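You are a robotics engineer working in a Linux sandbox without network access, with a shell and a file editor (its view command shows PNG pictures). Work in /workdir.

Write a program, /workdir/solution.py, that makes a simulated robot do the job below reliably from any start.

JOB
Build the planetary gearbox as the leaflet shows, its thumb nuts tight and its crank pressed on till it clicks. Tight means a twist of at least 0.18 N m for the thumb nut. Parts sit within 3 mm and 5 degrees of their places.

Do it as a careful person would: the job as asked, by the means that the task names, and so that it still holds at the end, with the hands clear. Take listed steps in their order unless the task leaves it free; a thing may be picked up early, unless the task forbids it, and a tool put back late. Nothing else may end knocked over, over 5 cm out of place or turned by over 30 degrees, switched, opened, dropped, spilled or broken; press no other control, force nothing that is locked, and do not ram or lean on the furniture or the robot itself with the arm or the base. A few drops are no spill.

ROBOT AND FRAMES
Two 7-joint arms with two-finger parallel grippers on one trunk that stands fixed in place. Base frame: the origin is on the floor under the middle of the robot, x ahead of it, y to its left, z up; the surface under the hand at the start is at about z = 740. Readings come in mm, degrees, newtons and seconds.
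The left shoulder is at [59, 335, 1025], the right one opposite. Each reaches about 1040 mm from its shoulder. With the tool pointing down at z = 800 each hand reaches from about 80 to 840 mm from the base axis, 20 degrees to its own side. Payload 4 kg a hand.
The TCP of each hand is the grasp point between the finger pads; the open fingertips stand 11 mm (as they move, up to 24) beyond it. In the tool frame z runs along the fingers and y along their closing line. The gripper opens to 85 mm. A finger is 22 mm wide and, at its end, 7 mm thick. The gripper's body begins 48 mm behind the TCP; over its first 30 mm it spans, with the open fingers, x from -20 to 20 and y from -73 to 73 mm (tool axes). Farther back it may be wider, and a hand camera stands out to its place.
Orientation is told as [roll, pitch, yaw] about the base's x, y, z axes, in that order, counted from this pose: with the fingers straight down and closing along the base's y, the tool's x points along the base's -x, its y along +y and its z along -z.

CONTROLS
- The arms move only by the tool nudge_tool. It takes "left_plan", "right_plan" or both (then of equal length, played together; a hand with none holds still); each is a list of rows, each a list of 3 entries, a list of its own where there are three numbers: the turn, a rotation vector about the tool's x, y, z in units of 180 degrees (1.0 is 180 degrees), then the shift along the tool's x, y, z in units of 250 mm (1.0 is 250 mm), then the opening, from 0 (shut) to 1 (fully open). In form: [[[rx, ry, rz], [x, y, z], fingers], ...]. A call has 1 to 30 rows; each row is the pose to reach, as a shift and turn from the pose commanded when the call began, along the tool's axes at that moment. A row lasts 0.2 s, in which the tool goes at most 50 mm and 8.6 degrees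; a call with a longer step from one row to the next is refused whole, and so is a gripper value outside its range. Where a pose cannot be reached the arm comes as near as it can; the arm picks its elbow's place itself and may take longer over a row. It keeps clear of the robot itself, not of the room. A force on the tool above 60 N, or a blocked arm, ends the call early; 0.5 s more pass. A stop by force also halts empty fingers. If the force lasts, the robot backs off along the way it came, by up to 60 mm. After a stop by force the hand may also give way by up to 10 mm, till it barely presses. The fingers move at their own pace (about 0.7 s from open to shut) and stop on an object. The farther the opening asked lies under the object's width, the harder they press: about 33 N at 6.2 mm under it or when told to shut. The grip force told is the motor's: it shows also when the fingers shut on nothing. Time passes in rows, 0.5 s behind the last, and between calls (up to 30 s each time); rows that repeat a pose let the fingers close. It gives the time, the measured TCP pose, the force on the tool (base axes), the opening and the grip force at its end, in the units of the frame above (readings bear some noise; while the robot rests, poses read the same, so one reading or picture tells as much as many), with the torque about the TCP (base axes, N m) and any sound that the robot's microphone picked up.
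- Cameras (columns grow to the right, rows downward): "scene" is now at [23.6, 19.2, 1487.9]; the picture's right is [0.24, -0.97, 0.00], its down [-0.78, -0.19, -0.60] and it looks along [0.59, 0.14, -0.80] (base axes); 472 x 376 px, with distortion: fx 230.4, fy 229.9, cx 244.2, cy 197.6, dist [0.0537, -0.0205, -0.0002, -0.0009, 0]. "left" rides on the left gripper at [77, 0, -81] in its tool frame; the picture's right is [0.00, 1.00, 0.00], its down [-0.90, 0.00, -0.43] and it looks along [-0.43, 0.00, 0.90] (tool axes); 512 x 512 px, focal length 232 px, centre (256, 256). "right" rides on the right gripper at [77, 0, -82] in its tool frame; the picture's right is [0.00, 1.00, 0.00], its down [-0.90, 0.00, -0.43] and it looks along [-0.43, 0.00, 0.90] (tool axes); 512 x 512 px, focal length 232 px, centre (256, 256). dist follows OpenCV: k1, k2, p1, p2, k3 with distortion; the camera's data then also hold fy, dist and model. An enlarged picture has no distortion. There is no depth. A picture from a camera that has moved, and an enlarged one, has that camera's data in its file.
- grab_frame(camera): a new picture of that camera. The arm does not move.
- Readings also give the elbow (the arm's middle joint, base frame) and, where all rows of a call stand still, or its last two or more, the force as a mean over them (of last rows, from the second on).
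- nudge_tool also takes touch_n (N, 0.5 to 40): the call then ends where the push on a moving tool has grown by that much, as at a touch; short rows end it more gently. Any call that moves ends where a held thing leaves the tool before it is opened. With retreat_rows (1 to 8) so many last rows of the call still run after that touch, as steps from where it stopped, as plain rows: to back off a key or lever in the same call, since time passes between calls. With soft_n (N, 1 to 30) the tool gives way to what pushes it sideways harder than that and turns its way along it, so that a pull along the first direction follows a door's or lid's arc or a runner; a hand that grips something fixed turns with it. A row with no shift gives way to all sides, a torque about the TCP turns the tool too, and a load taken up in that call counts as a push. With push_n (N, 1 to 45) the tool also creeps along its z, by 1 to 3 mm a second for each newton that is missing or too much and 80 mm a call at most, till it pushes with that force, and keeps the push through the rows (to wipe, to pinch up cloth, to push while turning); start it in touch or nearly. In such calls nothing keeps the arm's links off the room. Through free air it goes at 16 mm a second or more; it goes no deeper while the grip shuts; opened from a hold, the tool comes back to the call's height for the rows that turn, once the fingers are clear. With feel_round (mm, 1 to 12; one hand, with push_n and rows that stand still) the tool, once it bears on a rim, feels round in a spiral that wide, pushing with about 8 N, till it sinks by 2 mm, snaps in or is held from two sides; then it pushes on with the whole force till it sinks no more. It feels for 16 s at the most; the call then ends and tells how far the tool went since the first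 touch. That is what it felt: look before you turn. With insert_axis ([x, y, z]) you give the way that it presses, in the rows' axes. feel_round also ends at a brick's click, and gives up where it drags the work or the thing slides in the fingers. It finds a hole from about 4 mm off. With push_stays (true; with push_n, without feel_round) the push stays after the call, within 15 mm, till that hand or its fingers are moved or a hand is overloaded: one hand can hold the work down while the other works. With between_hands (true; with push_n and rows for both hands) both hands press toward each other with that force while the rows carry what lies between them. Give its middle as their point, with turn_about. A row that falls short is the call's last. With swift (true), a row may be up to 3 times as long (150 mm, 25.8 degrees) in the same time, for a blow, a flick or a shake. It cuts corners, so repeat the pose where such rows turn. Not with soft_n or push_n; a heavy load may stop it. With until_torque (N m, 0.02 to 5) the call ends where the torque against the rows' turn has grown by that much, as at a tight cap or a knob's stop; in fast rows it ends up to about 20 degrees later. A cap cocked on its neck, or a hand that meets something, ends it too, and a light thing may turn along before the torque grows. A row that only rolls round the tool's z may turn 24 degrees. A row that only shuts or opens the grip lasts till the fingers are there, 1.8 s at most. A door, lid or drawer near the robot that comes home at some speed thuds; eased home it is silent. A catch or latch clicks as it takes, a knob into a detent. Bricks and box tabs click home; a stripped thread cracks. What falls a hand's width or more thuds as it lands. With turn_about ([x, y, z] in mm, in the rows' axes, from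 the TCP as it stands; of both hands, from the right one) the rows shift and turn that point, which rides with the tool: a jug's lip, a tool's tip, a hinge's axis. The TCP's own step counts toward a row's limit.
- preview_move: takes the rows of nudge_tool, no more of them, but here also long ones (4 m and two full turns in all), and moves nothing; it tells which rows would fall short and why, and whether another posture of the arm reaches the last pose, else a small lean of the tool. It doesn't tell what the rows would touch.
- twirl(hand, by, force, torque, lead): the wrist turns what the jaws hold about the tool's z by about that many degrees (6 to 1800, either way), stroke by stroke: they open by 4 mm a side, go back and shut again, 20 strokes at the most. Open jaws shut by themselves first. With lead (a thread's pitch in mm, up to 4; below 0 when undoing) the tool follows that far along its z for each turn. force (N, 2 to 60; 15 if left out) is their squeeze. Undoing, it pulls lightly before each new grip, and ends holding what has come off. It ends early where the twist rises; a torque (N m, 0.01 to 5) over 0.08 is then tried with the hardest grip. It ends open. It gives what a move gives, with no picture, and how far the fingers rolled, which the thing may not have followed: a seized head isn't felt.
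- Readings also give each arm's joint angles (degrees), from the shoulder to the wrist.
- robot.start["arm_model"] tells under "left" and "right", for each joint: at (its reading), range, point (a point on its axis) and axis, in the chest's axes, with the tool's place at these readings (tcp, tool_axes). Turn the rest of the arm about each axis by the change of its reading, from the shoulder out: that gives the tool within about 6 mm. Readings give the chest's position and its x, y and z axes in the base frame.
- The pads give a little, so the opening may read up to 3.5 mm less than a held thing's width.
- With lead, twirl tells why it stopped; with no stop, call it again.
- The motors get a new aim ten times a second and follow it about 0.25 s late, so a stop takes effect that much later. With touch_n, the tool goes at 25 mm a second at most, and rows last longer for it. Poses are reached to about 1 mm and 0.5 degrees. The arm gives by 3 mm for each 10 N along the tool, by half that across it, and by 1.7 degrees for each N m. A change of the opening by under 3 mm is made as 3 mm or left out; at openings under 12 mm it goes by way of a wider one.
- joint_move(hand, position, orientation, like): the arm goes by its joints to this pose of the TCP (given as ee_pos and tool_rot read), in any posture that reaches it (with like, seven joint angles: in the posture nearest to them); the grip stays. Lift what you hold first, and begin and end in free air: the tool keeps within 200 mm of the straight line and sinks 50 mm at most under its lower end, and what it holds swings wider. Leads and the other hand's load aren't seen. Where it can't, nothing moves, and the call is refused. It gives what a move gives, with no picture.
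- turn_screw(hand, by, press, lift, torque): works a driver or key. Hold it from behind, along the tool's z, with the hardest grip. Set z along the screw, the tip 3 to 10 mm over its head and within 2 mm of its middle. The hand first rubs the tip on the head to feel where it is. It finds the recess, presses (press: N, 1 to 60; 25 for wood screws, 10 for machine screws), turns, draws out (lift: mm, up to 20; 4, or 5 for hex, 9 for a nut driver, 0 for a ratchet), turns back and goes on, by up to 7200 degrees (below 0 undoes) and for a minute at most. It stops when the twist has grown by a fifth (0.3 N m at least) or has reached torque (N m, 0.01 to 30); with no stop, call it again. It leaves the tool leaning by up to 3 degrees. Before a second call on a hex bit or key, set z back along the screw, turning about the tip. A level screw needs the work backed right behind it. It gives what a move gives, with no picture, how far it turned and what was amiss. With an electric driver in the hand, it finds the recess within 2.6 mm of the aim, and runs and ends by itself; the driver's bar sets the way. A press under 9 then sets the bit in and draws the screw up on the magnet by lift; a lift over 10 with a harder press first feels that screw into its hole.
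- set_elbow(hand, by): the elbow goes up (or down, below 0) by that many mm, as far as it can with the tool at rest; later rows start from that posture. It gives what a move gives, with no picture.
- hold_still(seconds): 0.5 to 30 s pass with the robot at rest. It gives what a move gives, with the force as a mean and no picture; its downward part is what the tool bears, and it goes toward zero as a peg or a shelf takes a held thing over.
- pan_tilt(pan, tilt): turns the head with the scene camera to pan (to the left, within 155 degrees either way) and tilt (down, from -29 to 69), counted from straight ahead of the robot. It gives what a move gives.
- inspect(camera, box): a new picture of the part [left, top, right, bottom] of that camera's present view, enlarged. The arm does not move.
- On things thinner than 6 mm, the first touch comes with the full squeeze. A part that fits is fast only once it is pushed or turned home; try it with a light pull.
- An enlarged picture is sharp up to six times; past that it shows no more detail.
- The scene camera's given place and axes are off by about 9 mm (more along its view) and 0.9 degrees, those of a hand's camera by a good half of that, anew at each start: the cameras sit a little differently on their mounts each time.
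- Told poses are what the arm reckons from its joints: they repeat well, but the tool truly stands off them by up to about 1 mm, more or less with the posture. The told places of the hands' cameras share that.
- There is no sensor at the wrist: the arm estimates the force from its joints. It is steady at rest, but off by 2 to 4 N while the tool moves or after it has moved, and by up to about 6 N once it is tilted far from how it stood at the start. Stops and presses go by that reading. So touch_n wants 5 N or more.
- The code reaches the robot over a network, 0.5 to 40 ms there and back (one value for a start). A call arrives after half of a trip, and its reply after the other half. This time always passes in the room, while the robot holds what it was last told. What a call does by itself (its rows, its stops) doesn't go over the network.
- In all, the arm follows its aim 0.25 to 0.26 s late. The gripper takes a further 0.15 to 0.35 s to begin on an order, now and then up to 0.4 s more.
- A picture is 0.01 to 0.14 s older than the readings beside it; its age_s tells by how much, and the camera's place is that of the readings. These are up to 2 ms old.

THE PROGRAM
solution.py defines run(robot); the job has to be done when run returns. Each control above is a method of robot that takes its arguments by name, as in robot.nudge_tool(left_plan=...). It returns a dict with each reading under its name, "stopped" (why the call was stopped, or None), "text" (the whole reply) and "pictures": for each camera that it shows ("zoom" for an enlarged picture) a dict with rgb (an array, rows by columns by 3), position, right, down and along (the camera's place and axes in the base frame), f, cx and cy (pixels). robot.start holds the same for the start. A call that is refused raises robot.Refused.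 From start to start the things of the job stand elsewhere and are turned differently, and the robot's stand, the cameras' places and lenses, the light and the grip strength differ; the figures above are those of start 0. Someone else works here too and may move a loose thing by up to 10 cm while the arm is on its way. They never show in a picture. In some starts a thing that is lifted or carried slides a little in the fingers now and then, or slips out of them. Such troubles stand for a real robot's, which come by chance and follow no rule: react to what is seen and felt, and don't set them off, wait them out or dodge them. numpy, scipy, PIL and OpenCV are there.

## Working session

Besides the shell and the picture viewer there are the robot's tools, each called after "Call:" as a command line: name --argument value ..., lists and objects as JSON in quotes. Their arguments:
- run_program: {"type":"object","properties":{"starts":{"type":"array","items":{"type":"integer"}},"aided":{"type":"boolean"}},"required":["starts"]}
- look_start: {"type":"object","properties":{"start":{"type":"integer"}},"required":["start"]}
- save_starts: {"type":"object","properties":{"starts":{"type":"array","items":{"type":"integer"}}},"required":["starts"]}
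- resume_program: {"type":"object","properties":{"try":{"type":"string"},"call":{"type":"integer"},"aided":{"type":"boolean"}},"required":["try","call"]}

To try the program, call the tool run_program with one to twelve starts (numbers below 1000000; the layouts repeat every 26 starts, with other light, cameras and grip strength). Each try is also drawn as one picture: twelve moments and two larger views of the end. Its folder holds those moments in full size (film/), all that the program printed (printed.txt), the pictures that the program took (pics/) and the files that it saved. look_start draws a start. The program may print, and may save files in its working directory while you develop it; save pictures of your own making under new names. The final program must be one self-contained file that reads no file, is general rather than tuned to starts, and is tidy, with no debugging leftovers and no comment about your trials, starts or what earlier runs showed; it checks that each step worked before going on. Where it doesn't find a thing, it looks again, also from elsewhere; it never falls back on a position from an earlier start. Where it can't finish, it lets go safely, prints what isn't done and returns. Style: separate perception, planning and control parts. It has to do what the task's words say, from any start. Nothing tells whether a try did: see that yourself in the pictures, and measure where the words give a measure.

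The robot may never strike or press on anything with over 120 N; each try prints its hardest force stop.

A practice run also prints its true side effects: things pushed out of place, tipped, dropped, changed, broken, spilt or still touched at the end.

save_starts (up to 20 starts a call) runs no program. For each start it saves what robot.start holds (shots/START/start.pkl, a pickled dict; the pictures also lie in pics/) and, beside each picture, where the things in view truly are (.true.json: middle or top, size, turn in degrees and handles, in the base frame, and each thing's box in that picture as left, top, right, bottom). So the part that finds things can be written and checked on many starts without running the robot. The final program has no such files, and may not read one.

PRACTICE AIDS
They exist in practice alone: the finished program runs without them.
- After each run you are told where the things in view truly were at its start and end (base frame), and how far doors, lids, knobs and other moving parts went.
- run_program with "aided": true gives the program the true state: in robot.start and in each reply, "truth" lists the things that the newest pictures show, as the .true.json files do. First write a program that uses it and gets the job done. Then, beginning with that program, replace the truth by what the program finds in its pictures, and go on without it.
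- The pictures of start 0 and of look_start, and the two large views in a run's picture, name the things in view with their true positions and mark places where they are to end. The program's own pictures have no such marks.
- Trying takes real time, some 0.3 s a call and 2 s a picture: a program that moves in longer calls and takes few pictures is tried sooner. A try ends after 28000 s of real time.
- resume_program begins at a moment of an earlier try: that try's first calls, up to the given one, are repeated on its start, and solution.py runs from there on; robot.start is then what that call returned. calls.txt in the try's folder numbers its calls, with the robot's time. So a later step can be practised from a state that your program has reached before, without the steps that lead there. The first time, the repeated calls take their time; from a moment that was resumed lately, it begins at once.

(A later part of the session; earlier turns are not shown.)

```bash
cd /workdir; cat src/a_head.py src/b_solids.py src/c_kit.py
```

```text
"""Builds the planetary gearbox of the leaflet.

The file has five parts: geometry, the shapes of the kit, perception, planning and control;
the job at the end ties them together. Lengths are in mm, angles in degrees, forces in N.
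"""
import contextlib
import copy
import functools
import itertools
import math
import re

import cv2
import numpy as np
from scipy import ndimage, optimize
from scipy.spatial.transform import Rotation


# ======================================================================================
# Geometry
# ======================================================================================

TABLE_Z, TABLE_FAR = 740.0, 1000.0
UP = np.array([0.0, 0.0, 1.0])
TOOL_DOWN = np.diag([-1.0, 1.0, -1.0])


def turn(axis, angle):
    """Rotation matrix about an axis."""
    axis = np.asarray(axis, float)
    return Rotation.from_rotvec(axis / np.linalg.norm(axis) * angle, degrees=True).as_matrix()


def rotation_vector(matrix):
    return Rotation.from_matrix(matrix).as_rotvec(degrees=True)


def angle_between(a, b):
    """Angle of the turn that takes one rotation matrix to another."""
    return float(np.linalg.norm(rotation_vector(a.T @ b)))


def wrap(angle, period=360.0):
    return (angle + period / 2) % period - period / 2


def heading(angle):
    """Level unit vector at an angle from the x axis."""
    return np.array([math.cos(math.radians(angle)), math.sin(math.radians(angle)), 0.0])


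def bearing_of(vector):
    return math.degrees(math.atan2(vector[1], vector[0]))


def level_distance(a, b):
    return math.hypot(a[0] - b[0], a[1] - b[1])


class Pose:
    """A rigid placement: rotation matrix R and origin p."""

    def __init__(self, p=(0.0, 0.0, 0.0), R=None):
        self.p = np.array(p, float)
        self.R = np.eye(3) if R is None else np.array(R, float)

    @staticmethod
    def upright(p, yaw=0.0):
        return Pose(p, turn(UP, yaw))

    def __matmul__(self, other):
        return Pose(self.apply(other.p), self.R @ other.R)

    def apply(self, points):
        return np.asarray(points, float) @ self.R.T + self.p

    def local(self, points):
        return (np.asarray(points, float) - self.p) @ self.R

    def inverse(self):
        return Pose(-self.R.T @ self.p, self.R.T)

    def shifted(self, shift):
        return Pose(self.p + shift, self.R)

    def raised(self, height):
        return self.shifted(UP * height)

    def turned(self, rotation, about=None):
        about = self.p if about is None else np.asarray(about, float)
        return Pose(about + rotation @ (self.p - about), rotation @ self.R)

    @property
    def yaw(self):
        return math.degrees(math.atan2(self.R[1, 0] - self.R[0, 1], self.R[0, 0] + self.R[1, 1]))

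    @property
    def lean(self):
        """Angle of the z axis from the vertical."""
        return math.degrees(math.acos(np.clip(self.R[2, 2], -1, 1)))



def attitude(facing, tilt=(0.0, 0.0, 0.0)):
    """Tool axes with the camera's side facing one way, and the fingers tilted by a level rotation vector."""
    return Rotation.from_rotvec(tilt, degrees=True).as_matrix() @ turn(UP, facing + 180) @ TOOL_DOWN


def split_attitude(axes):
    """The facing and the tilt that attitude() takes to give these tool axes."""
    axis = np.cross(-UP, axes[:, 2])
    sine = np.linalg.norm(axis)
    tilt = axis / max(sine, 1e-9) * math.degrees(math.atan2(sine, -axes[2, 2]))
    return bearing_of(Rotation.from_rotvec(-tilt, degrees=True).apply(axes[:, 0])), tilt


def tilt_toward(direction, angle):
    """The tilt that swings the fingertips toward a direction."""
    return heading(direction - 90) * angle


def upright_axes(axes):
    """The nearest axes whose z is vertical."""
    return turn(UP, Pose(R=axes).yaw)

# ======================================================================================
# Shapes: solids with a distance field and with edges that a camera can see
# ======================================================================================

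def sample_polygon(corners, spacing):
    """Evenly spread points on a closed polygon, with the direction of their sides."""
    corners = np.asarray(corners, float)
    sides = np.roll(corners, -1, axis=0) - corners
    lengths = np.linalg.norm(sides, axis=1)
    ends = np.cumsum(lengths)
    count = max(8, round(ends[-1] / spacing))
    along = (np.arange(count) + 0.5) * ends[-1] / count
    side = np.searchsorted(ends, along)
    directions = sides[side] / lengths[side, None]
    return corners[side] + directions * (along - ends[side] + lengths[side])[:, None], directions


def circle(radius, x=0.0, y=0.0, start=0.0, end=360.0, count=72):
    angles = np.radians(np.linspace(start, end, count, endpoint=end - start < 360))
    return np.c_[x + radius * np.cos(angles), y + radius * np.sin(angles)]


def turned_outline(outline, angle):
    return np.asarray(outline, float) @ turn(UP, angle)[:2, :2].T


def toothed_outline(flank, teeth):
    """Outline of a gear; flank lists (radius, half width) of a tooth from the inside out."""
    side = [(math.sqrt(r * r - w * w), w) for r, w in flank]
    tooth = [(x, -w) for x, w in side] + side[::-1]
    return np.vstack([turned_outline(tooth, 360 * i / teeth) for i in range(teeth)])


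class Field:
    """Signed distance to a flat region; polygons within polygons are holes."""

    CELL = 0.1

    def __init__(self, *polygons):
        corners = np.vstack(polygons)
        self.low, self.high = corners.min(0) - 3, corners.max(0) + 3
        columns, rows = np.ceil((self.high - self.low) / self.CELL).astype(int) + 1
        inside = np.zeros((rows, columns), np.uint8)
        fine = [np.round((np.asarray(p) - self.low) / self.CELL * 16).astype(np.int32) for p in polygons]
        cv2.fillPoly(inside, fine, 1, shift=4)
        outward = cv2.distanceTransform(1 - inside, cv2.DIST_L2, 5)
        inward = cv2.distanceTransform(inside, cv2.DIST_L2, 5)
        self.values = (outward - np.maximum(inward - 1, 0)) * self.CELL

    def __call__(self, a, b):
        a_in, b_in = np.clip(a, self.low[0], self.high[0]), np.clip(b, self.low[1], self.high[1])
        near = self.values[np.rint((b_in - self.low[1]) / self.CELL).astype(int),
                           np.rint((a_in - self.low[0]) / self.CELL).astype(int)]
        beyond = np.hypot(a - a_in, b - b_in)
        return np.where(beyond > 0, np.hypot(near, beyond), near)


class Prism:
    """An outline, with holes, drawn up from one height to another."""

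    def __init__(self, outline, bottom, top, holes=(), edges=True):
        self.loops = [np.asarray(loop, float) for loop in (outline, *holes)]
        self.bottom, self.top, self.has_edges = bottom, top, edges
        self.field = Field(*self.loops)

    def distance(self, points):
        across = self.field(points[:, 0], points[:, 1])
        along = np.maximum(self.bottom - points[:, 2], points[:, 2] - self.top)
        return np.where((across > 0) & (along > 0), np.hypot(across, along), np.maximum(across, along))

    def edges(self, spacing):
        if not self.has_edges:
            return []
        found = [level_edge(loop, z, spacing) for loop in self.loops for z in (self.bottom, self.top)]
        for loop in self.loops:
            ahead, behind = np.roll(loop, -1, axis=0) - loop, loop - np.roll(loop, 1, axis=0)
            cosine = (ahead * behind).sum(1) / np.linalg.norm(ahead, axis=1) / np.linalg.norm(behind, axis=1)
            found += [upright_edge(corner, self.bottom, self.top, spacing) for corner in loop[cosine < 0.7]]
        return found

    def contours(self, eye, spacing):
        return []


class Lathe:
    """A profile of (radius, height) turned about an upright axis."""

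    def __init__(self, profile, at=(0.0, 0.0)):
        self.profile, self.at = np.asarray(profile, float), np.asarray(at, float)
        self.field = Field(np.where(self.profile[:, :1] > 0, self.profile, self.profile - [2, 0]))

    def distance(self, points):
        return self.field(np.hypot(*(points[:, :2] - self.at).T), points[:, 2])

    def edges(self, spacing):
        return [level_edge(circle(r, *self.at, count=180), z, spacing) for r, z in self.profile if r > 0]

    def contours(self, eye, spacing):
        """The lines along which the cylinders turn away from the eye."""
        away = eye[:2] - self.at
        found = []
        for (r, z0), (r1, z1) in zip(self.profile, np.roll(self.profile, -1, axis=0)):
            if r == r1 and 0 < r < np.linalg.norm(away) and z1 - z0 > spacing:
                half = math.degrees(math.acos(r / np.linalg.norm(away)))
                found += [upright_edge(self.at + r * heading(bearing_of(away) + side * half)[:2], z0, z1, spacing)
                          for side in (-1, 1)]
        return found


def level_edge(outline, z, spacing):
    points, directions = sample_polygon(outline, spacing)
    return np.c_[points, np.full(len(points), z)], np.c_[directions, np.zeros(len(points))]


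def upright_edge(corner, bottom, top, spacing):
    heights = np.arange(bottom + spacing / 2, top, spacing)
    return np.c_[np.tile(corner, (len(heights), 1)), heights], np.tile(UP, (len(heights), 1))


class Shape:
    """A union of solids. Marks are further (outline, height) pairs that show as edges."""

    def __init__(self, solids, spacing, marks=()):
        self.solids, self.spacing = solids, spacing
        edges = [level_edge(outline, z, spacing) for outline, z in marks]
        for solid in solids:
            for points, directions in solid.edges(spacing):
                bare = np.ones(len(points), bool)
                for other in solids:
                    if other is not solid:
                        bare &= other.distance(points) > 0.11
                edges.append((points[bare], directions[bare]))
        self.points = np.vstack([points for points, _ in edges])
        self.directions = np.vstack([directions for _, directions in edges])
        self.middle = (self.points.min(0) + self.points.max(0)) / 2
        self.radius = float(np.linalg.norm(self.points - self.middle, axis=1).max())

    def distance(self, points):
        return np.min([solid.distance(points) for solid in self.solids], axis=0)

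    def hides(self, points, eye, margin=-0.09):
        """Which of the points the shape hides from the eye; all in the shape's own frame."""
        rays = eye - points
        length = np.linalg.norm(rays, axis=1)
        rays /= length[:, None]
        nearest = ((self.middle - points) * rays).sum(1)
        miss = ((self.middle - points) ** 2).sum(1) - nearest ** 2
        half = np.sqrt(np.maximum((self.radius + 2) ** 2 - miss, 0))
        gone, end = np.maximum(nearest - half, 0.3), np.minimum(nearest + half, length)
        hidden = np.zeros(len(points), bool)
        live = np.flatnonzero(gone < end)
        while len(live):
            room = self.distance(points[live] + rays[live] * gone[live, None])
            hidden[live] = room < margin
            gone[live] += np.maximum(room - max(margin, 0), 0.5)
            live = live[~hidden[live] & (gone[live] < end[live])]
        return hidden

    def edges_seen_from(self, eye):
        contours = [line for solid in self.solids for line in solid.contours(eye, self.spacing)]
        points = np.vstack([self.points] + [p for p, _ in contours])
        directions = np.vstack([self.directions] + [d for _, d in contours])
        seen = ~self.hides(points, eye)
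        return points[seen], directions[seen]



class Group:
    """Shapes held together in fixed places; it can be fitted like a single shape."""

    def __init__(self, members):
        self.members = list(members)
        self.points = np.vstack([pose.apply(shape.points) for shape, pose in self.members])
        self.middle = (self.points.min(0) + self.points.max(0)) / 2
        self.radius = float(np.linalg.norm(self.points - self.middle, axis=1).max())

    def distance(self, points):
        return np.min([shape.distance(pose.local(points)) for shape, pose in self.members], axis=0)

    def hides(self, points, eye, margin=-0.09):
        return np.any([shape.hides(pose.local(points), pose.local(eye), margin) for shape, pose in self.members], axis=0)

    def edges_seen_from(self, eye):
        found = []
        for index, (shape, pose) in enumerate(self.members):
            points, directions = shape.edges_seen_from(pose.local(eye))
            points, directions = pose.apply(points), directions @ pose.R.T
            for other, at in self.members[:index] + self.members[index + 1:]:
                seen = ~other.hides(at.local(points), at.local(eye))
                points, directions = points[seen], directions[seen]
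            found.append((points, directions))
        return np.vstack([points for points, _ in found]), np.vstack([directions for _, directions in found])


# ======================================================================================
# The kit and the hand. Each part's origin is on its axis, at its underside.
# ======================================================================================

POST_ANGLES, POST_CIRCLE = (90, 210, 330), 62.0
PIN_ANGLES, PIN_CIRCLE = (30, 150, 270), 30.0
PLATE_TOP = 10.0
CRANK_ARM, CRANK_CAP = 36.0, 13.9


def tube(outer, inner, height, chamfer=0.5, lead_in=0.5, bottom=0.0):
    return [(inner + lead_in, bottom), (outer - chamfer, bottom), (outer, bottom + chamfer), (outer, height - chamfer),
            (outer - chamfer, height), (inner + lead_in, height), (inner, height - lead_in), (inner, bottom + lead_in)]


def pin(radius, bottom, top, tip):
    return [(0, bottom), (radius, bottom), (radius, top - 1.6), (tip, top), (0, top)]


def around(radius, angles):
    return [radius * heading(angle)[:2] for angle in angles]


def gear_teeth(bottom, top):
    return Prism(toothed_outline([(12.1, 2.0), (13.4, 2.2), (15.0, 2.05), (17.2, 0.66)], 12), bottom, top)


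def base_shape():
    corners = ((1, 1, 0), (-1, 1, 90), (-1, -1, 180), (1, -1, 270))
    plate = np.vstack([circle(12, 64 * x, 8 + 60 * y, start, start + 90, 7) for x, y, start in corners])
    shaft = [(0, PLATE_TOP), (5.9, PLATE_TOP), (5.9, 15.9), (5.0, 16.7), (3.9, 16.7), (3.9, 38.6), (2.7, 40.3), (0, 40.3)]
    posts = [Lathe(pin(2.85, PLATE_TOP, 64.2, 1.9), at) for at in around(POST_CIRCLE, POST_ANGLES)]
    return Shape([Prism(plate, 0, PLATE_TOP), Lathe(shaft), *posts], 0.8)


def bearing_shape():
    seals = [(circle(radius), z) for radius in (8.0, 12.17) for z in (0, 8)]
    return Shape([Lathe(tube(14, 6.1, 8))], 0.6, seals)


def carrier_shape():
    arm = np.vstack([[(10, -8.85)], circle(8.85, PIN_CIRCLE, 0, -90, 90, 9), [(10, 8.85)]])
    return Shape([Lathe([(6.7, 0), (18.7, 0), (18.7, 11), (6.7, 11)])]
                 + [Prism(turned_outline(arm, angle), 0, 10.6) for angle in PIN_ANGLES]
                 + [Lathe(pin(3.8, 10.6, 35, 2.65), at) for at in around(PIN_CIRCLE, PIN_ANGLES)], 0.8)


def bush_shape():
    return Shape([Lathe([(4.1, 0), (9, 0), (9, 1.2), (8.7, 1.5), (6, 1.5), (6, 21.2), (5.55, 21.7), (4.4, 21.7), (4.1, 21.3)])], 0.5)


def planet_shape():
    return Shape([Lathe(tube(10.5, 6.15, 21.3)), gear_teeth(2.3, 10.1)], 0.6)


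def sun_hexagon():
    return [Prism(circle(5.35, count=6), 39.9, 47.6), Prism(circle(4.15, count=6), 47.6, 49)]


def sun_shape():
    steps = [(0, 0), (11.2, 0), (11.2, 19), (9, 19), (9, 23.5), (5.7, 23.5), (5.7, 39.9), (0, 39.9)]
    return Shape([Lathe(steps), gear_teeth(4.1, 11.4), *sun_hexagon()], 0.6)


def ring_shape():
    gaps = turned_outline(toothed_outline([(42.6, 2.85), (47.8, 0.75)], 36), 5)
    lugs = [Lathe([(3.25, 0), (9, 0), (9, 26.9), (3.25, 26.9)], at) for at in around(POST_CIRCLE, POST_ANGLES)]
    return Shape([Prism(circle(55.1, count=180), 16, 26.9, [gaps]), *lugs], 1.2)


def spacer_shape():
    return Shape([Lathe(tube(7.5, 3.25, 12, lead_in=1.0))], 0.5)


def bridge_shape():
    arm = [(16, -7), (56, -7), (56, 7), (16, 7)]
    hub = [(7.1, 0), (19, 0), (19, 7.5), (15, 7.5), (14.2, 6.5), (14.2, 3), (7.1, 3)]
    return Shape([Lathe(hub)] + [Prism(turned_outline(arm, angle), 0, 7.2) for angle in POST_ANGLES]
                 + [Lathe([(3.3, 0), (9.5, 0), (9.5, 7.2), (3.3, 7.2)], at) for at in around(POST_CIRCLE, POST_ANGLES)], 1.0)


def nut_shape():
    knurl = np.vstack([turned_outline([(13, 0), 11.9 * heading(7.5)[:2]], 15 * i) for i in range(24)])
    return Shape([Prism(knurl, 4.1, 14.5, [circle(3.3)]), Lathe([(3.3, 1), (4.3, 0), (7.1, 0), (7.5, 0.5), (7.5, 4.1), (3.3, 4.1)])], 0.6)


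def crank_shape():
    arm = np.vstack([[(7, -6.2)], circle(6.2, CRANK_ARM, 0, -90, 90, 13), [(7, 6.2)]])
    hub = Prism(circle(9.9), 0, 11, [circle(6.3, count=6)])
    cap = Lathe([(0, 11), (9.9, 11), (9.9, CRANK_CAP), (0, CRANK_CAP)])
    handle = Lathe([(0, 9.8), (5.5, 9.8), (6.75, 12), (6.75, 29.6), (5.5, 31.8), (0, 31.8)], (CRANK_ARM, 0))
    return Shape([hub, cap, Prism(arm, 0, 9.8), handle], 0.6, [(circle(9.9), 10.8)])


class Grip:
    """A place to pinch a part: a point of it, how far the fingertips may pass that point, and the closing line.

    With no closing line given, any line across the part's axis will do.
    """

    def __init__(self, point, depth, width, closing=None):
        self.point, self.depth, self.width, self.closing = np.asarray(point, float), depth, width, closing


def arm_grips(angles, radius, height, depth, width, across=90):
    return [Grip(radius * heading(a) + height * UP, depth, width, heading(a + across)) for a in angles]


class Kind:
    """A kind of part.

    period: the turn after which it looks the same; None where it is round.
    tumbles: the turns about its x axis that lead from standing upright to its other ways of lying.
    droop: how far its x axis then slopes down.
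    """

    def __init__(self, name, shape, colours, period, grips, tumbles=(), spare_grips=(), droop=0.0):
        self.name, self.shape, self.colours, self.period = name, shape, colours.split(), period
        self.grips, self.spare_grips, self.tumbles, self.droop = grips, list(spare_grips), tumbles, droop
        self.radius = float(np.hypot(*shape.points[:, :2].T).max())
        self.height = float(shape.points[:, 2].max())
        self.outline_turns = (period or 0) > 60

    def tumbled(self, tumble, yaw):
        """The part's axes in one of its ways of lying."""
        return turn(UP, yaw) @ turn((0, 1, 0), self.droop if tumble else 0) @ turn((1, 0, 0), tumble)

    def resting(self, axes, spot, level=TABLE_Z):
        """The pose with these axes in which the part lies on a level with its middle over a spot."""
        x, y = np.subtract(spot[:2], (axes @ self.shape.middle)[:2])
        return Pose([x, y, level - (self.shape.points @ axes[2]).min()], axes)


BASE = Kind("base", base_shape(), "grey", 360,
            [Grip((0, 0, 30), 10, 7.8)] + [Grip((*at, 61), 3, 5.7) for at in around(POST_CIRCLE, POST_ANGLES)])
BEARING = Kind("bearing", bearing_shape(), "blue", None, [Grip((0, 0, 5.8), 4, 28)], (90,))
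CARRIER = Kind("carrier", carrier_shape(), "teal", 120, arm_grips(PIN_ANGLES, 29, 7, 5, 18))
BUSH = Kind("bush", bush_shape(), "yellow", None, [Grip((0, 0, 16), 8, 12)], (98, 180), [Grip((0, 0, 0.7), 6, 18)])
PLANET = Kind("planet gear", planet_shape(), "orange", 30, [Grip((0, 0, 17.5), 4.5, 21)], (90, 124, 180),
              [Grip((0, 0, 6.2), 6, 33.9)])
SUN = Kind("sun gear", sun_shape(), "yellow", 60, [Grip((0, 0, 33), 7, 11.8)], (108,), [Grip((0, 0, 7.7), 6, 33.9)])
RING = Kind("ring gear", ring_shape(), "white", 120, arm_grips(POST_ANGLES, 56.7, 23, 7, 28.6, across=0))
SPACER = Kind("spacer", spacer_shape(), "steel white", None, [Grip((0, 0, 9), 6, 15)], (90,))
BRIDGE = Kind("bridge", bridge_shape(), "blue", 120, arm_grips(POST_ANGLES, 34, 5.2, 3.5, 14))
NUT = Kind("thumb nut", nut_shape(), "black", 15, [Grip((0, 0, 11), 6, 25.8)], (90, 180), [Grip((0, 0, 6.5), 5.5, 25.8)])
CRANK = Kind("crank", crank_shape(), "red", 360, [Grip((0, 0, 9), 6, 19.8, heading(90))], (90, -90),
             [Grip((CRANK_ARM, 0, 24), 5, 13.5), Grip((0, 0, 7), 7, 14, UP)], droop=5.0)
KINDS = (BASE, BEARING, CARRIER, BUSH, PLANET, SUN, RING, SPACER, BRIDGE, NUT, CRANK)
SUN_HEXAGON = Shape(sun_hexagon(), 0.3)

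WRIST_LENGTH = 309.5


def rectangle(half_width, near, far):
    return [(-half_width, near), (half_width, near), (half_width, far), (-half_width, far)]


FINGER = Shape([Prism(rectangle(11, 0, 7), -38, 0), Prism(rectangle(7.5, 7, 13.5), -40, -6),
                Prism(rectangle(15, 0, 33), -62, -40), Prism(rectangle(20, -8, 45), -80, -62)], 3.0)


def fingertip(opening):
    """How far the fingertips stand beyond the TCP."""
    return float(np.interp(opening, (20, 30, 40, 50, 70, 85), (24.1, 23.4, 22.4, 20.8, 16.0, 10.6)))


def finger_solids(tool, opening):
    return [(FINGER, tool @ Pose.upright([0, side * opening / 2, fingertip(opening)], 90 - 90 * side)) for side in (1, -1)]


def box_points(low, high, spacing):
    """Points on the faces of a box."""
    lines = [np.linspace(a, b, math.ceil((b - a) / spacing) + 1) for a, b in zip(low, high)]
    points = np.stack(np.meshgrid(*lines), -1).reshape(-1, 3)
    return points[((points == low) | (points == high)).any(1)]


@functools.cache
def hand_points(opening):
    """Points on the fingers, and on the rest of the hand and the wrist, in the tool's frame."""
    side, tip = opening / 2, fingertip(opening)
    finger = np.vstack([box_points((-11, side, tip - 38), (11, side + 7, tip), 3.0),
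                        box_points((-7.5, side + 7, tip - 40), (7.5, side + 13.5, tip - 6), 4.0)])
    knuckle = max(side + 33, 60 + opening / 4)
    body = [box_points((-14, -side - 33, tip - 62), (14, side + 33, tip - 42), 6.0),
            box_points((-19, -(side + 33 + knuckle) / 2, -62), (19, (side + 33 + knuckle) / 2, tip - 62), 8.0),
            box_points((-19, -min(knuckle, 75), -95), (19, min(knuckle, 75), -55), 8.0),
            box_points((-58, -17, -124), (-33, 17, -83), 9.0),
            box_points((65, -16, -118), (99, 16, -83), 9.0),
            box_points((35, -45, -175), (80, 45, -130), 12.0)]
    body += [np.c_[circle(40 if z > -160 else 48, count=20), np.full(20, z)] for z in range(-98, -360, -15)]
    body = np.vstack(body)
    between = (np.abs(body[:, 1]) < side - 3) & (body[:, 2] > -48)
    return np.vstack([finger, finger * [1, -1, 1]]), body[~between]


class Step:
    """One part of the leaflet, and its seat in the base's frame.

    entry: the height of its underside at which it meets the tip of its shaft, pin or post.
    short: how far above its seat the lowering ends, where a thread begins or the fingers can't follow.
    wiggle: how far it may be twisted either way if it sticks.
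    """

    def __init__(self, label, kind, spot, height, entry, yaw=0.0, short=0.0, wiggle=0.0):
        self.label, self.kind, self.short, self.wiggle = label, kind, short, wiggle
        self.seat, self.travel = Pose.upright([*spot, height], yaw), entry - height


def steps_at(kind, radius, angles, *heights, **options):
    return [Step(f"{kind.name} {number}", kind, spot, *heights, **options) for number, spot in enumerate(around(radius, angles), 1)]


AXIS = (0.0, 0.0)
LEAFLET = [
    Step("lower bearing", BEARING, AXIS, 10, 40),
    Step("carrier", CARRIER, AXIS, 11.5, 40, wiggle=3),
    *steps_at(BUSH, PIN_CIRCLE, PIN_ANGLES, 22.7, 46.5),
    *steps_at(PLANET, PIN_CIRCLE, PIN_ANGLES, 24.5, 46.5, yaw=15),
    Step("sun gear", SUN, AXIS, 22.7, 40, wiggle=4),
    Step("ring gear", RING, AXIS, 10, 64),
    *steps_at(SPACER, POST_CIRCLE, POST_ANGLES, 37, 64),
    Step("bridge", BRIDGE, AXIS, 49, 72),
    Step("upper bearing", BEARING, AXIS, 53, 72, short=2.2),
    *steps_at(NUT, POST_CIRCLE, POST_ANGLES, 57, 64, short=6.3),
    Step("crank", CRANK, AXIS, 62.6, 72, wiggle=12),
]
CRANK_HOME = 61.3
```

```bash
cd /workdir; cat src/d_fit.py src/e_spot.py
```

```text
# ======================================================================================
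# Perception: pictures, and fitting a shape's edges to them
# ======================================================================================

class Picture:
    """A hand camera's picture, with the pose and the opening that the hand had."""

    def __init__(self, data, arm, tool, opening):
        self.rgb = np.ascontiguousarray(data["rgb"])
        self.f, self.centre = data["f"], np.array([data["cx"], data["cy"]]) - 0.5
        self.arm, self.tool, self.opening = arm, tool, opening
        self.size = np.array(self.rgb.shape[1::-1])
        self._smooth = {}

    @property
    def camera(self):
        return self.tool @ self.arm.mount

    def project(self, points):
        local = self.camera.local(points)
        return self.centre + self.f * local[..., :2] / np.maximum(local[..., 2:], 1e-3)

    def on_level(self, pixels, z):
        """Where the rays through these pixels meet the height z."""
        flat = (np.asarray(pixels, float) - self.centre) / self.f
        rays = np.concatenate([flat, np.ones_like(flat[..., :1])], axis=-1) @ self.camera.R.T
        return self.camera.p + rays * (z - self.camera.p[2]) / np.minimum(rays[..., 2:], -1e-3)

    def shows(self, pixels, border=0):
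        return ((pixels >= border) & (pixels <= self.size - 1 - border)).all(-1)

    def pixel_size(self, point):
        return float(self.camera.local(point)[2]) / self.f

    def colours(self, pixels, blur=1.0):
        """Colours at an array of pixels of two axes."""
        if blur not in self._smooth:
            self._smooth[blur] = cv2.GaussianBlur(self.rgb.astype(np.float32), (0, 0), blur)
        pixels = pixels.astype(np.float32)
        return cv2.remap(self._smooth[blur], pixels[..., 0], pixels[..., 1], cv2.INTER_LINEAR,
                         borderMode=cv2.BORDER_REPLICATE)

    def contrast(self, pixels, normals, blur):
        """How strongly the colour changes across the given lines, from 0 to 1."""
        ahead = self.colours(pixels + normals * blur, blur)
        behind = self.colours(pixels - normals * blur, blur)
        step = np.linalg.norm(ahead - behind, axis=-1) / np.sqrt((ahead + behind).mean(-1) + 40)
        return step ** 2 / (step ** 2 + 0.8 ** 2)


class Trace:
    """The edges of a shape that one picture should show, and the edges found near them."""

    def __init__(self, shape, pose, picture, others=()):
        self.picture = picture
        eye = picture.camera.p
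        points, directions = shape.edges_seen_from(pose.local(eye))
        keep = picture.shows(picture.project(pose.apply(points)), 3)
        rays = points - pose.local(eye)
        keep &= np.abs((rays * directions).sum(1)) < 0.97 * np.linalg.norm(rays, axis=1)
        for other, at in (*others, *finger_solids(picture.tool, picture.opening)):
            keep[keep] = ~other.hides(at.local(pose.apply(points[keep])), at.local(eye),
                                      0.6 if other is FINGER else -0.09)
        self.points, self.directions = points[keep], directions[keep]
        self.aim(pose)

    def aim(self, pose):
        world = pose.apply(self.points)
        self.pixels = self.picture.project(world)
        along = self.picture.project(world + 0.05 * self.directions @ pose.R.T) - self.pixels
        self.normals = along[:, ::-1] * [1, -1] / np.linalg.norm(along, axis=1, keepdims=True)

    def scan(self, pose, reach):
        """Finds the edges within reach (mm) across each sample."""
        self.aim(pose)
        self.pixel = self.picture.pixel_size(pose.apply(self.points.mean(0)))
        count = int(reach / self.pixel) + 3
        offsets = np.arange(-count, count + 1.0)
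        colours = self.picture.colours(self.pixels[:, None] + self.normals[:, None] * offsets[:, None])
        step = np.linalg.norm(colours[:, 2:] - colours[:, :-2], axis=2) / np.sqrt(2 * colours[:, 1:-1].mean(2) + 40)
        before, here, after = step[:, :-2], step[:, 1:-1], step[:, 2:]
        peak = (here > before) & (here >= after)
        self.offsets = offsets[2:-2] + np.where(peak, 0.5 * (before - after) / np.minimum(before - 2 * here + after, -1e-6), 0)
        self.strengths = peak * here ** 3 / (here ** 3 + 0.6 ** 3)

    def residuals(self, pose, width):
        """For each sample: the way (mm) to its edge, the edge's weight, and the direction that closes the way."""
        camera = self.picture.camera
        world = pose.apply(self.points)
        moved = ((self.picture.project(world) - self.pixels) * self.normals).sum(1)
        gaps = self.offsets - moved[:, None]
        weights = self.strengths * np.exp(-0.5 * (gaps / max(width / self.pixel, 0.7)) ** 2)
        total = weights.sum(1)
        local = camera.local(world)
        pull = np.c_[self.normals, -(self.normals * local[:, :2]).sum(1) / local[:, 2]] @ camera.R.T
        gap = (weights * gaps).sum(1) / np.maximum(total, 1e-9) * local[:, 2] / self.picture.f
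        return gap, total / (total + 0.2), pull

    def support(self, pose):
        """The share of the samples that lie on an edge."""
        return float(np.mean(self.residuals(pose, 0.1)[1])) / 0.83 if len(self.points) else 0.0

    @staticmethod
    def evidence(shape, pose, picture, others=()):
        """How much a picture speaks for a pose: edges that are found count for it, and missing ones against it."""
        trace = Trace(shape, pose, picture, others)
        if len(trace.points) <= 10:
            return 0.0
        trace.scan(pose, 0.6)
        return len(trace.points) * (trace.support(pose) - 0.45)


def narrowing(reach):
    """Matching widths (mm) from coarse to fine."""
    return np.geomspace(reach / 2, 0.08, 22)


def fit_pose(shape, pose, pictures, spread, reach=1.0, others=(), about=None):
    """Refines a pose from the edges in the pictures; returns it with the share of edges found.

    spread tells how far it may be off along x, y, z (mm) and about them (degrees); 0 holds it.
    """
    spread = np.r_[spread[:3], np.radians(spread[3:])]
    free = spread > 0
    pivot = shape.middle if about is None else about
    total = np.zeros(6)
    for search in (reach, min(reach, 0.4)):
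        traces = [trace for trace in (Trace(shape, pose, p, others) for p in pictures) if len(trace.points) > 10]
        if not traces:
            return pose, 0.0
        for trace in traces:
            trace.scan(pose, search * 1.5)
        for width in narrowing(search):
            centre = pose.apply(pivot)
            normal, right = np.diag(spread[free] ** -2), -total[free] / spread[free] ** 2
            for trace in traces:
                gap, weight, pull = trace.residuals(pose, width)
                rows = np.c_[pull, np.cross(pose.apply(trace.points) - centre, pull)][:, free]
                weight = weight / 0.4 ** 2
                normal += rows.T @ (rows * weight[:, None])
                right += rows.T @ (gap * weight)
            step = np.zeros(6)
            step[free] = np.linalg.solve(normal, right)
            total += step
            pose = pose.turned(Rotation.from_rotvec(step[3:]).as_matrix(), centre).shifted(step[:3])
    return pose, float(np.mean([trace.support(pose) for trace in traces]))


def search_pose(shape, pose, picture, shifts, turns=(0.0,), others=(), axis=UP, about=None):
    """The best of a grid of poses: each of the shifts with each of the turns about the axis."""
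    shifts = np.asarray(shifts, float)
    pixel = picture.pixel_size(pose.apply(shape.middle))
    steps = np.linalg.norm(shifts[1:] - shifts[0], axis=1)
    blur = max(1.0, round(0.4 * steps.min() / pixel)) if len(steps) else 1.5
    best, traced_at = (-1.0, pose), math.inf
    for angle in turns:
        turned = pose.turned(turn(axis, angle), about)
        if abs(angle - traced_at) > 7:
            trace, traced_at = Trace(shape, turned, picture, others), angle
        if len(trace.points) < 10:
            continue
        trace.aim(turned)
        some = slice(None, None, max(1, len(trace.points) // 350))
        pixels = picture.project(turned.apply(trace.points[some])[None] + shifts[:, None])
        scores = picture.contrast(pixels, trace.normals[some], blur).mean(1)
        if scores.max() > best[0]:
            best = (float(scores.max()), turned.shifted(shifts[scores.argmax()]))
    return best[1], best[0]


def shift_grid(reach, step, first=(1, 0, 0), second=(0, 1, 0)):
    line = np.arange(-round(reach / step), round(reach / step) + 1) * step
    return np.array([a * np.asarray(first) + b * np.asarray(second) for a in line for b in line])



# ======================================================================================
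# Perception: the table, the parts that lie on it, and what else stands there
# ======================================================================================

class Thing:
    """A part as it was last seen. Its rating tells how well it was seen."""

    def __init__(self, kind, pose, rating=1.0):
        self.kind, self.pose, self.rating = kind, pose, rating

    @property
    def solid(self):
        return self.kind.shape, self.pose

    @property
    def middle(self):
        return self.pose.apply(self.kind.shape.middle)

    @property
    def points(self):
        return self.pose.apply(self.kind.shape.points)


def disc(radius):
    return cv2.getStructuringElement(cv2.MORPH_ELLIPSE, (2 * radius + 1, 2 * radius + 1))


def grown(mask, radius):
    return cv2.dilate(mask.astype(np.uint8), disc(radius)) > 0


def opened(mask, radius):
    return cv2.morphologyEx(mask.astype(np.uint8), cv2.MORPH_OPEN, disc(radius)) > 0


def closed(mask, radius):
    return ~opened(~mask, radius)


def outline_of(picture, shape, pose):
    """The convex outline that a shape has in a picture."""
    return cv2.convexHull(np.clip(picture.project(pose.apply(shape.points)), -2000, 2000).astype(np.float32))


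def silhouette(picture, shape, pose):
    corners = np.rint(outline_of(picture, shape, pose)).astype(np.int32)
    return cv2.fillConvexPoly(np.zeros(picture.size[::-1], np.uint8), corners, 1) > 0


def centroid(outline):
    moments = cv2.moments(outline)
    return np.array([moments["m10"], moments["m01"]]) / max(moments["m00"], 1e-6)


def overlap(first, second):
    """The area that two convex outlines share, as a part of the area that they cover."""
    shared = cv2.intersectConvexConvex(first, second)[0]
    return max(shared, 0.0) / (cv2.contourArea(first) + cv2.contourArea(second) - shared)


def touching(mask, seeds):
    """The connected pieces of a mask that hold one of the seeds."""
    labels = cv2.connectedComponents(mask.astype(np.uint8))[1]
    return mask & np.isin(labels, labels[mask & seeds])


class Overview:
    """A picture from high above, split into the bare table and patches of the kit's colours."""

    HUES = {"red": (-25, 14), "orange": (14, 36), "yellow": (36, 75), "teal": (140, 195), "blue": (195, 260)}

    def __init__(self, picture):
        self.picture = picture
        logs = cv2.GaussianBlur(np.log(picture.rgb + np.float32(10)), (0, 0), 1.4)
        slope = np.sqrt((cv2.Sobel(logs, -1, 1, 0) ** 2 + cv2.Sobel(logs, -1, 0, 1) ** 2).mean(2)) / 8
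        flat = ~grown(slope > max(0.014, 3.2 * np.percentile(slope, 35)), 1)
        labels = cv2.connectedComponents(flat.astype(np.uint8), connectivity=4)[1]
        short_of_wall = picture.on_level(np.dstack(np.indices(flat.shape)[::-1]), TABLE_Z)[..., 0] < TABLE_FAR
        table = labels == np.bincount(labels[flat & short_of_wall], minlength=1).argmax()
        red, green, blue = np.moveaxis(logs - self.spread_out(logs, table), 2, 0)
        light = (red + green + blue) / 3
        across, up = red - (green + blue) / 2, (green - blue) * math.sqrt(0.75)
        self.tint, hue = np.hypot(across, up), np.degrees(np.arctan2(up, across))
        shade = (slope < 0.05) & (self.tint < 0.15) & (light < 0.06) & (light > -0.55)
        for _ in range(8):
            table |= grown(table, 1) & shade
        self.bare = closed(table, 2)
        coloured = ~self.bare & (self.tint > 0.33)
        self.masks = {name: coloured & ((hue - low) % 360 < high - low) for name, (low, high) in self.HUES.items()}
        plain = ~self.bare & ~grown(opened(coloured, 1), 3)
        self.masks["white"] = opened(plain & (light > 0.13), 1)
        dark = plain & (light < -0.42)
        collars = touching(self.masks["yellow"], grown(opened(dark, 1), 5))
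        black = opened(closed(dark | grown(collars, 3) & ~self.bare, 2), 3)
        handle = touching(black, grown(opened(self.masks["red"], 2), 7))
        self.masks["red"] = closed(self.masks["red"] | handle, 4)
        self.masks["black"] = black & ~handle
        islands = opened(~self.bare, 4)
        self.masks["steel"] = ~grown(~islands | touching(islands, opened(coloured, 1) | opened(black, 8)), 2)
        self.masks["grey"] = opened(~self.bare, 22)

    @staticmethod
    def spread_out(values, known):
        """A smooth field through the values that are known."""
        known = known.astype(np.float32)
        small = [cv2.resize(a, None, fx=1 / 8, fy=1 / 8, interpolation=cv2.INTER_AREA) for a in (values * known[..., None], known)]
        total, weight = [cv2.GaussianBlur(a, (0, 0), 3) + 0.01 * cv2.GaussianBlur(a, (0, 0), 15) for a in small]
        return cv2.resize(total / (weight[..., None] + 1e-9), known.shape[::-1])

    def patches(self, colour):
        """Hulls of the patches of a colour that lie whole in the picture, with table round them."""
        mask = closed(self.masks[colour], 2) if colour in self.HUES else self.masks[colour]
        for outline in cv2.findContours(mask.astype(np.uint8), cv2.RETR_EXTERNAL, cv2.CHAIN_APPROX_NONE)[0]:
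            if cv2.contourArea(outline) > 50 and self.picture.shows(outline, 2).all():
                hull = cv2.convexHull(outline.astype(np.float32))
                rim, along = sample_polygon(hull[:, 0], 3)
                columns, rows = np.clip(rim + 11 * along[:, ::-1] * [1, -1], 0, self.picture.size - 1).astype(int).T
                if self.bare[rows, columns].mean() > 0.45:
                    yield hull

    def rules_out(self, thing):
        """Whether the picture shows bare table where a thing should be."""
        pixels = self.picture.project(thing.points)
        columns, rows = np.rint(np.clip(pixels, 0, self.picture.size - 1)).astype(int).T
        return (self.picture.shows(pixels) & self.bare[rows, columns]).mean() > 0.85

    def parts(self, kinds):
        found = []
        for colour in self.masks:
            for patch in self.patches(colour):
                guesses = [self.explain(patch, kind) for kind in kinds if colour in kind.colours]
                found += sorted(filter(None, guesses), key=lambda thing: -thing.rating)[:1]
        return found

    def likely_poses(self, patch, kind, tumble):
        """The few poses, in one way of lying, whose outlines are most like the patch."""
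        picture, ranked = self.picture, []
        middle = picture.on_level(centroid(patch), TABLE_Z + kind.shape.middle[2])
        for yaw in np.arange(0, 360 if tumble % 180 else kind.period if kind.outline_turns else 1, 7.5):
            pose = kind.resting(kind.tumbled(tumble, yaw), middle)
            pose = pose.shifted(middle - picture.on_level(centroid(outline_of(picture, kind.shape, pose)), middle[2]))
            ranked.append((overlap(patch, outline_of(picture, kind.shape, pose)), yaw, pose))
        chosen = []
        for share, yaw, pose in sorted(ranked, key=lambda entry: -entry[0]):
            if share > 0.45 and all(abs(wrap(yaw - other, 360 if tumble else kind.period or 360)) > 70 for other, _ in chosen):
                chosen.append((yaw, pose))
        return [pose for _, pose in chosen[:4]]

    def explain(self, patch, kind):
        """The part of this kind that accounts for the patch, if there is one."""
        best = Thing(kind, None, 0.3)
        for tumble in (0, *kind.tumbles):
            for pose in self.likely_poses(patch, kind, tumble):
                pose, support = settle(kind, pose, self.picture, reach=4 + kind.radius / 12, turns=8 if kind.outline_turns else 30)
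                rating = support * math.sqrt(overlap(patch, outline_of(self.picture, kind.shape, pose)))
                if rating > best.rating + (0.05 if tumble else 0):
                    best = Thing(kind, pose, rating)
            if best.rating > 0.5 and kind is not CRANK:
                break
        return best if best.pose else None


def steps_within(span, step):
    return np.linspace(-span, span, 2 * math.ceil(span / step) + 1)


def settle(kind, pose, picture, reach, turns=0.0, others=()):
    """Finds a part that rests within reach (mm) and within so many degrees of a pose; also gives the share of edges found."""
    level = abs(pose.R[2, 2]) > 0.94
    period = (kind.period or 0) if level else 360
    step = max(reach / 5, 0.5)
    turn_step = np.clip(math.degrees(1.5 * step / kind.shape.radius), 2, 10)
    pose, _ = search_pose(kind.shape, pose, picture, shift_grid(reach, step), steps_within(min(turns, period / 2), turn_step),
                          others, about=pose.apply(kind.shape.middle))
    if not level and kind.period and not kind.outline_turns:
        pose, _ = search_pose(kind.shape, pose, picture, shift_grid(step, step / 2), steps_within(kind.period / 2, 4),
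                              others, axis=pose.R[:, 2])
    return fit_pose(kind.shape, pose, [picture], (3, 3, 0, 0, 0, 5 if period else 0), max(1.5 * step, 1), others)


def turned_over(kind, pose, picture, others):
    """The part's pose if it is seen to lie end for end from the given one; else None."""
    axes = pose.R @ turn((1, 0, 0), 180)
    if 180 not in kind.tumbles or round(Pose(R=axes).lean) not in (0, *kind.tumbles):
        return None
    other, _ = settle(kind, kind.resting(axes, pose.apply(kind.shape.middle)), picture, 6, 16, others)
    return other if Trace.evidence(kind.shape, other, picture, others) > max(Trace.evidence(kind.shape, pose, picture, others), 0) else None


def with_hexagon_right(pose, picture, others=()):
    """The sun's pose, turned on by a tooth where its hexagon says so."""
    return max((pose, pose @ Pose.upright((0, 0, 0), 30)), key=lambda turned: Trace.evidence(SUN_HEXAGON, turned, picture, others))


def fit_held(kind, pose, picture, others=()):
    """Finds a part in the fingers, where it may have slid or swung between the pads; also gives the share of edges found."""
    tool, spin = picture.tool, 3 if kind.period else 0
    kept = fit_pose(kind.shape, pose, [picture], (0.5, 0.5, 0.1, 0.2, 0.2, spin), 1.2, others)
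    pinch = tool.apply([0, 0, fingertip(picture.opening) - 4])
    slid = pose
    for reach, step, swing, swing_step in ((9, 1.0, 24, 4), (1.5, 0.3, 3, 1)):
        shifts = shift_grid(reach, step, tool.R[:, 0], tool.R[:, 2])
        slid, _ = search_pose(kind.shape, slid, picture, shifts, steps_within(swing, swing_step), others, tool.R[:, 1], pinch)
    slid = fit_pose(kind.shape, slid, [picture], (1, 1, 1, 1.5, 1.5, spin), 1.0, others)
    sideways = abs((slid[0].apply(pose.local(pinch)) - pinch) @ tool.R[:, 0])
    return slid if slid[1] > kept[1] + 0.07 + 0.025 * sideways else kept


def fit_on_pin(kind, seat, travel, picture, others):
    """Finds a part on the pin through its seat, at any height up to the pin's tip; also gives the share of edges found."""
    turns = steps_within(min(kind.period or 0, 30) / 2, 2)
    heights = np.arange(-1.2, travel + 2, 0.3)[:, None] * UP
    anywhere, _ = search_pose(kind.shape, seat, picture, heights, turns, others)
    seated, _ = search_pose(kind.shape, seat, picture, heights[:9], turns, others)
    spread = (0.1, 0.1, 0.3, 0.5, 0.5, 3 if kind.period else 0)
    anywhere, seated = (fit_pose(kind.shape, pose, [picture], spread, 0.8, others) for pose in (anywhere, seated))
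    return anywhere if anywhere[1] > seated[1] + 0.05 else seated


def fit_carrier(shape, pose, picture, others):
    """How far the carrier, with what it bears, has turned from a pose."""
    def refined(start):
        return fit_pose(shape, start, [picture], (0, 0, 0, 0, 0, 5), 1.2, others, about=np.zeros(3))

    best, support = refined(pose)
    if support < 0.6:
        found, better = refined(search_pose(shape, pose, picture, [np.zeros(3)], steps_within(CARRIER.period / 2, 2), others)[0])
        best = found if better > support + 0.05 else best
    return wrap(best.yaw - pose.yaw)


def fit_hexagon(sun, picture):
    """How far the sun's hexagon has turned from a pose; also gives the share of edges found."""
    pose, _ = search_pose(SUN_HEXAGON, sun, picture, shift_grid(1.2, 0.3), steps_within(SUN.period / 2, 3))
    pose, support = fit_pose(SUN_HEXAGON, pose, [picture], (0.5, 0.5, 0.3, 0, 0, 3), 0.5)
    return wrap(pose.yaw - sun.yaw), support


class ObstacleMap:
    """How high things that are not of the kit may stand over each cell of the table.

    Whatever lies on the way from a camera to a bit of bare table is free. The only tall things
    are leaflets on stands, whose fronts lean away from the robot.
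    """

    CELL, CEILING, UNSEEN = 5.0, 350.0, 70.0
    FRONT_STEP, FRONT_SLOPE = 45.0, 2.2
    TABLE_EDGE = 300.0
    LOW, HIGH = np.array([150.0, -650.0]), np.array([1150.0, 800.0])

    def __init__(self):
        xs, ys = (np.arange(low, high + 1, self.CELL) for low, high in zip(self.LOW, self.HIGH))
        self.cells = np.stack(np.meshgrid(xs, ys, indexing="ij"), -1)
        self.free_from = np.full(self.cells.shape[:2], self.CEILING)
        self.seen = np.zeros(self.cells.shape[:2], bool)
        self._room = None

    def carve(self, overview, solids):
        """Takes in a picture; the given solids are accounted for elsewhere, and count as table."""
        picture, bare = overview.picture, overview.bare.copy()
        for shape, pose in solids:
            bare |= grown(silhouette(picture, shape, pose), 7)
        taken = opened(~bare, 3)
        fingers = np.any([silhouette(picture, *finger) for finger in finger_solids(picture.tool, picture.opening)], axis=0)
        fingers = grown(fingers, 12)
        for height in np.arange(0, self.CEILING - 40, 10):
            pixels = picture.project(np.dstack([self.cells, np.full(self.cells.shape[:2], TABLE_Z + height)]))
            columns, rows = np.moveaxis(np.rint(np.clip(pixels, 0, picture.size - 1)).astype(int), 2, 0)
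            shown = picture.shows(pixels) & ~fingers[rows, columns]
            self.free_from = np.where(shown & ~taken[rows, columns], np.minimum(self.free_from, height), self.free_from)
            self.seen |= shown
        self._room = None

    def block(self, points):
        """Notes that something unknown was felt under these points."""
        self.free_from[self.index(points)] = self.FRONT_STEP
        self._room = None

    @property
    def heights(self):
        heights = np.where(self.seen, self.free_from, self.UNSEEN) * (self.cells[..., 0] > self.TABLE_EDGE)
        rows = np.arange(len(heights))[:, None]
        behind_front = rows - np.maximum.accumulate(np.where((heights == 0) | ~self.seen, rows, 0), axis=0)
        return np.minimum(heights, np.maximum(self.FRONT_STEP + self.FRONT_SLOPE * self.CELL * behind_front, ~self.seen * self.UNSEEN))

    def index(self, points):
        return tuple(np.clip(np.rint((points[:, :2] - self.LOW) / self.CELL).astype(int), 0, np.subtract(self.seen.shape, 1)).T)

    def room(self, points):
        """The distance from the nearest of the points to an obstacle."""
        if self._room is None:
            filled = np.arange(0, self.CEILING, self.CELL) < self.heights[..., None]
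            self._room = (ndimage.distance_transform_edt(~filled).astype(np.float32) - 0.5) * self.CELL
        places = (points - np.r_[self.LOW, TABLE_Z]).T / self.CELL
        return float(ndimage.map_coordinates(self._room, places, order=1, mode="nearest").min())

    def is_bare(self, points):
        """Whether the table was seen bare under all of the points."""
        return not self.free_from[self.index(points)].any()


def calibrate_mount(arm, sightings, height):
    """Where the camera truly sits on the hand, and the largest miss (mm) that this leaves.

    sightings pairs tool poses with where the camera saw one fixed point, which is at the given height.
    """
    told = arm.mount

    def mount_for(x):
        return told @ Pose(x[:3], Rotation.from_rotvec(x[3:6], degrees=True).as_matrix())

    def misses(x):
        for tool, seen in sightings:
            miss = (tool @ mount_for(x)).local([x[6], x[7], height]) - seen
            ray = seen / np.linalg.norm(seen)
            yield miss - 0.93 * ray * (miss @ ray)

    start = np.r_[np.zeros(6), np.mean([(tool @ told).apply(seen) for tool, seen in sightings], axis=0)[:2]]
    best = optimize.least_squares(lambda x: np.r_[np.ravel(list(misses(x))) / 0.12, x[:3] / 5, x[3:6] / 0.8], start).x
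    return mount_for(best), float(np.linalg.norm(list(misses(best)), axis=1).max())
```

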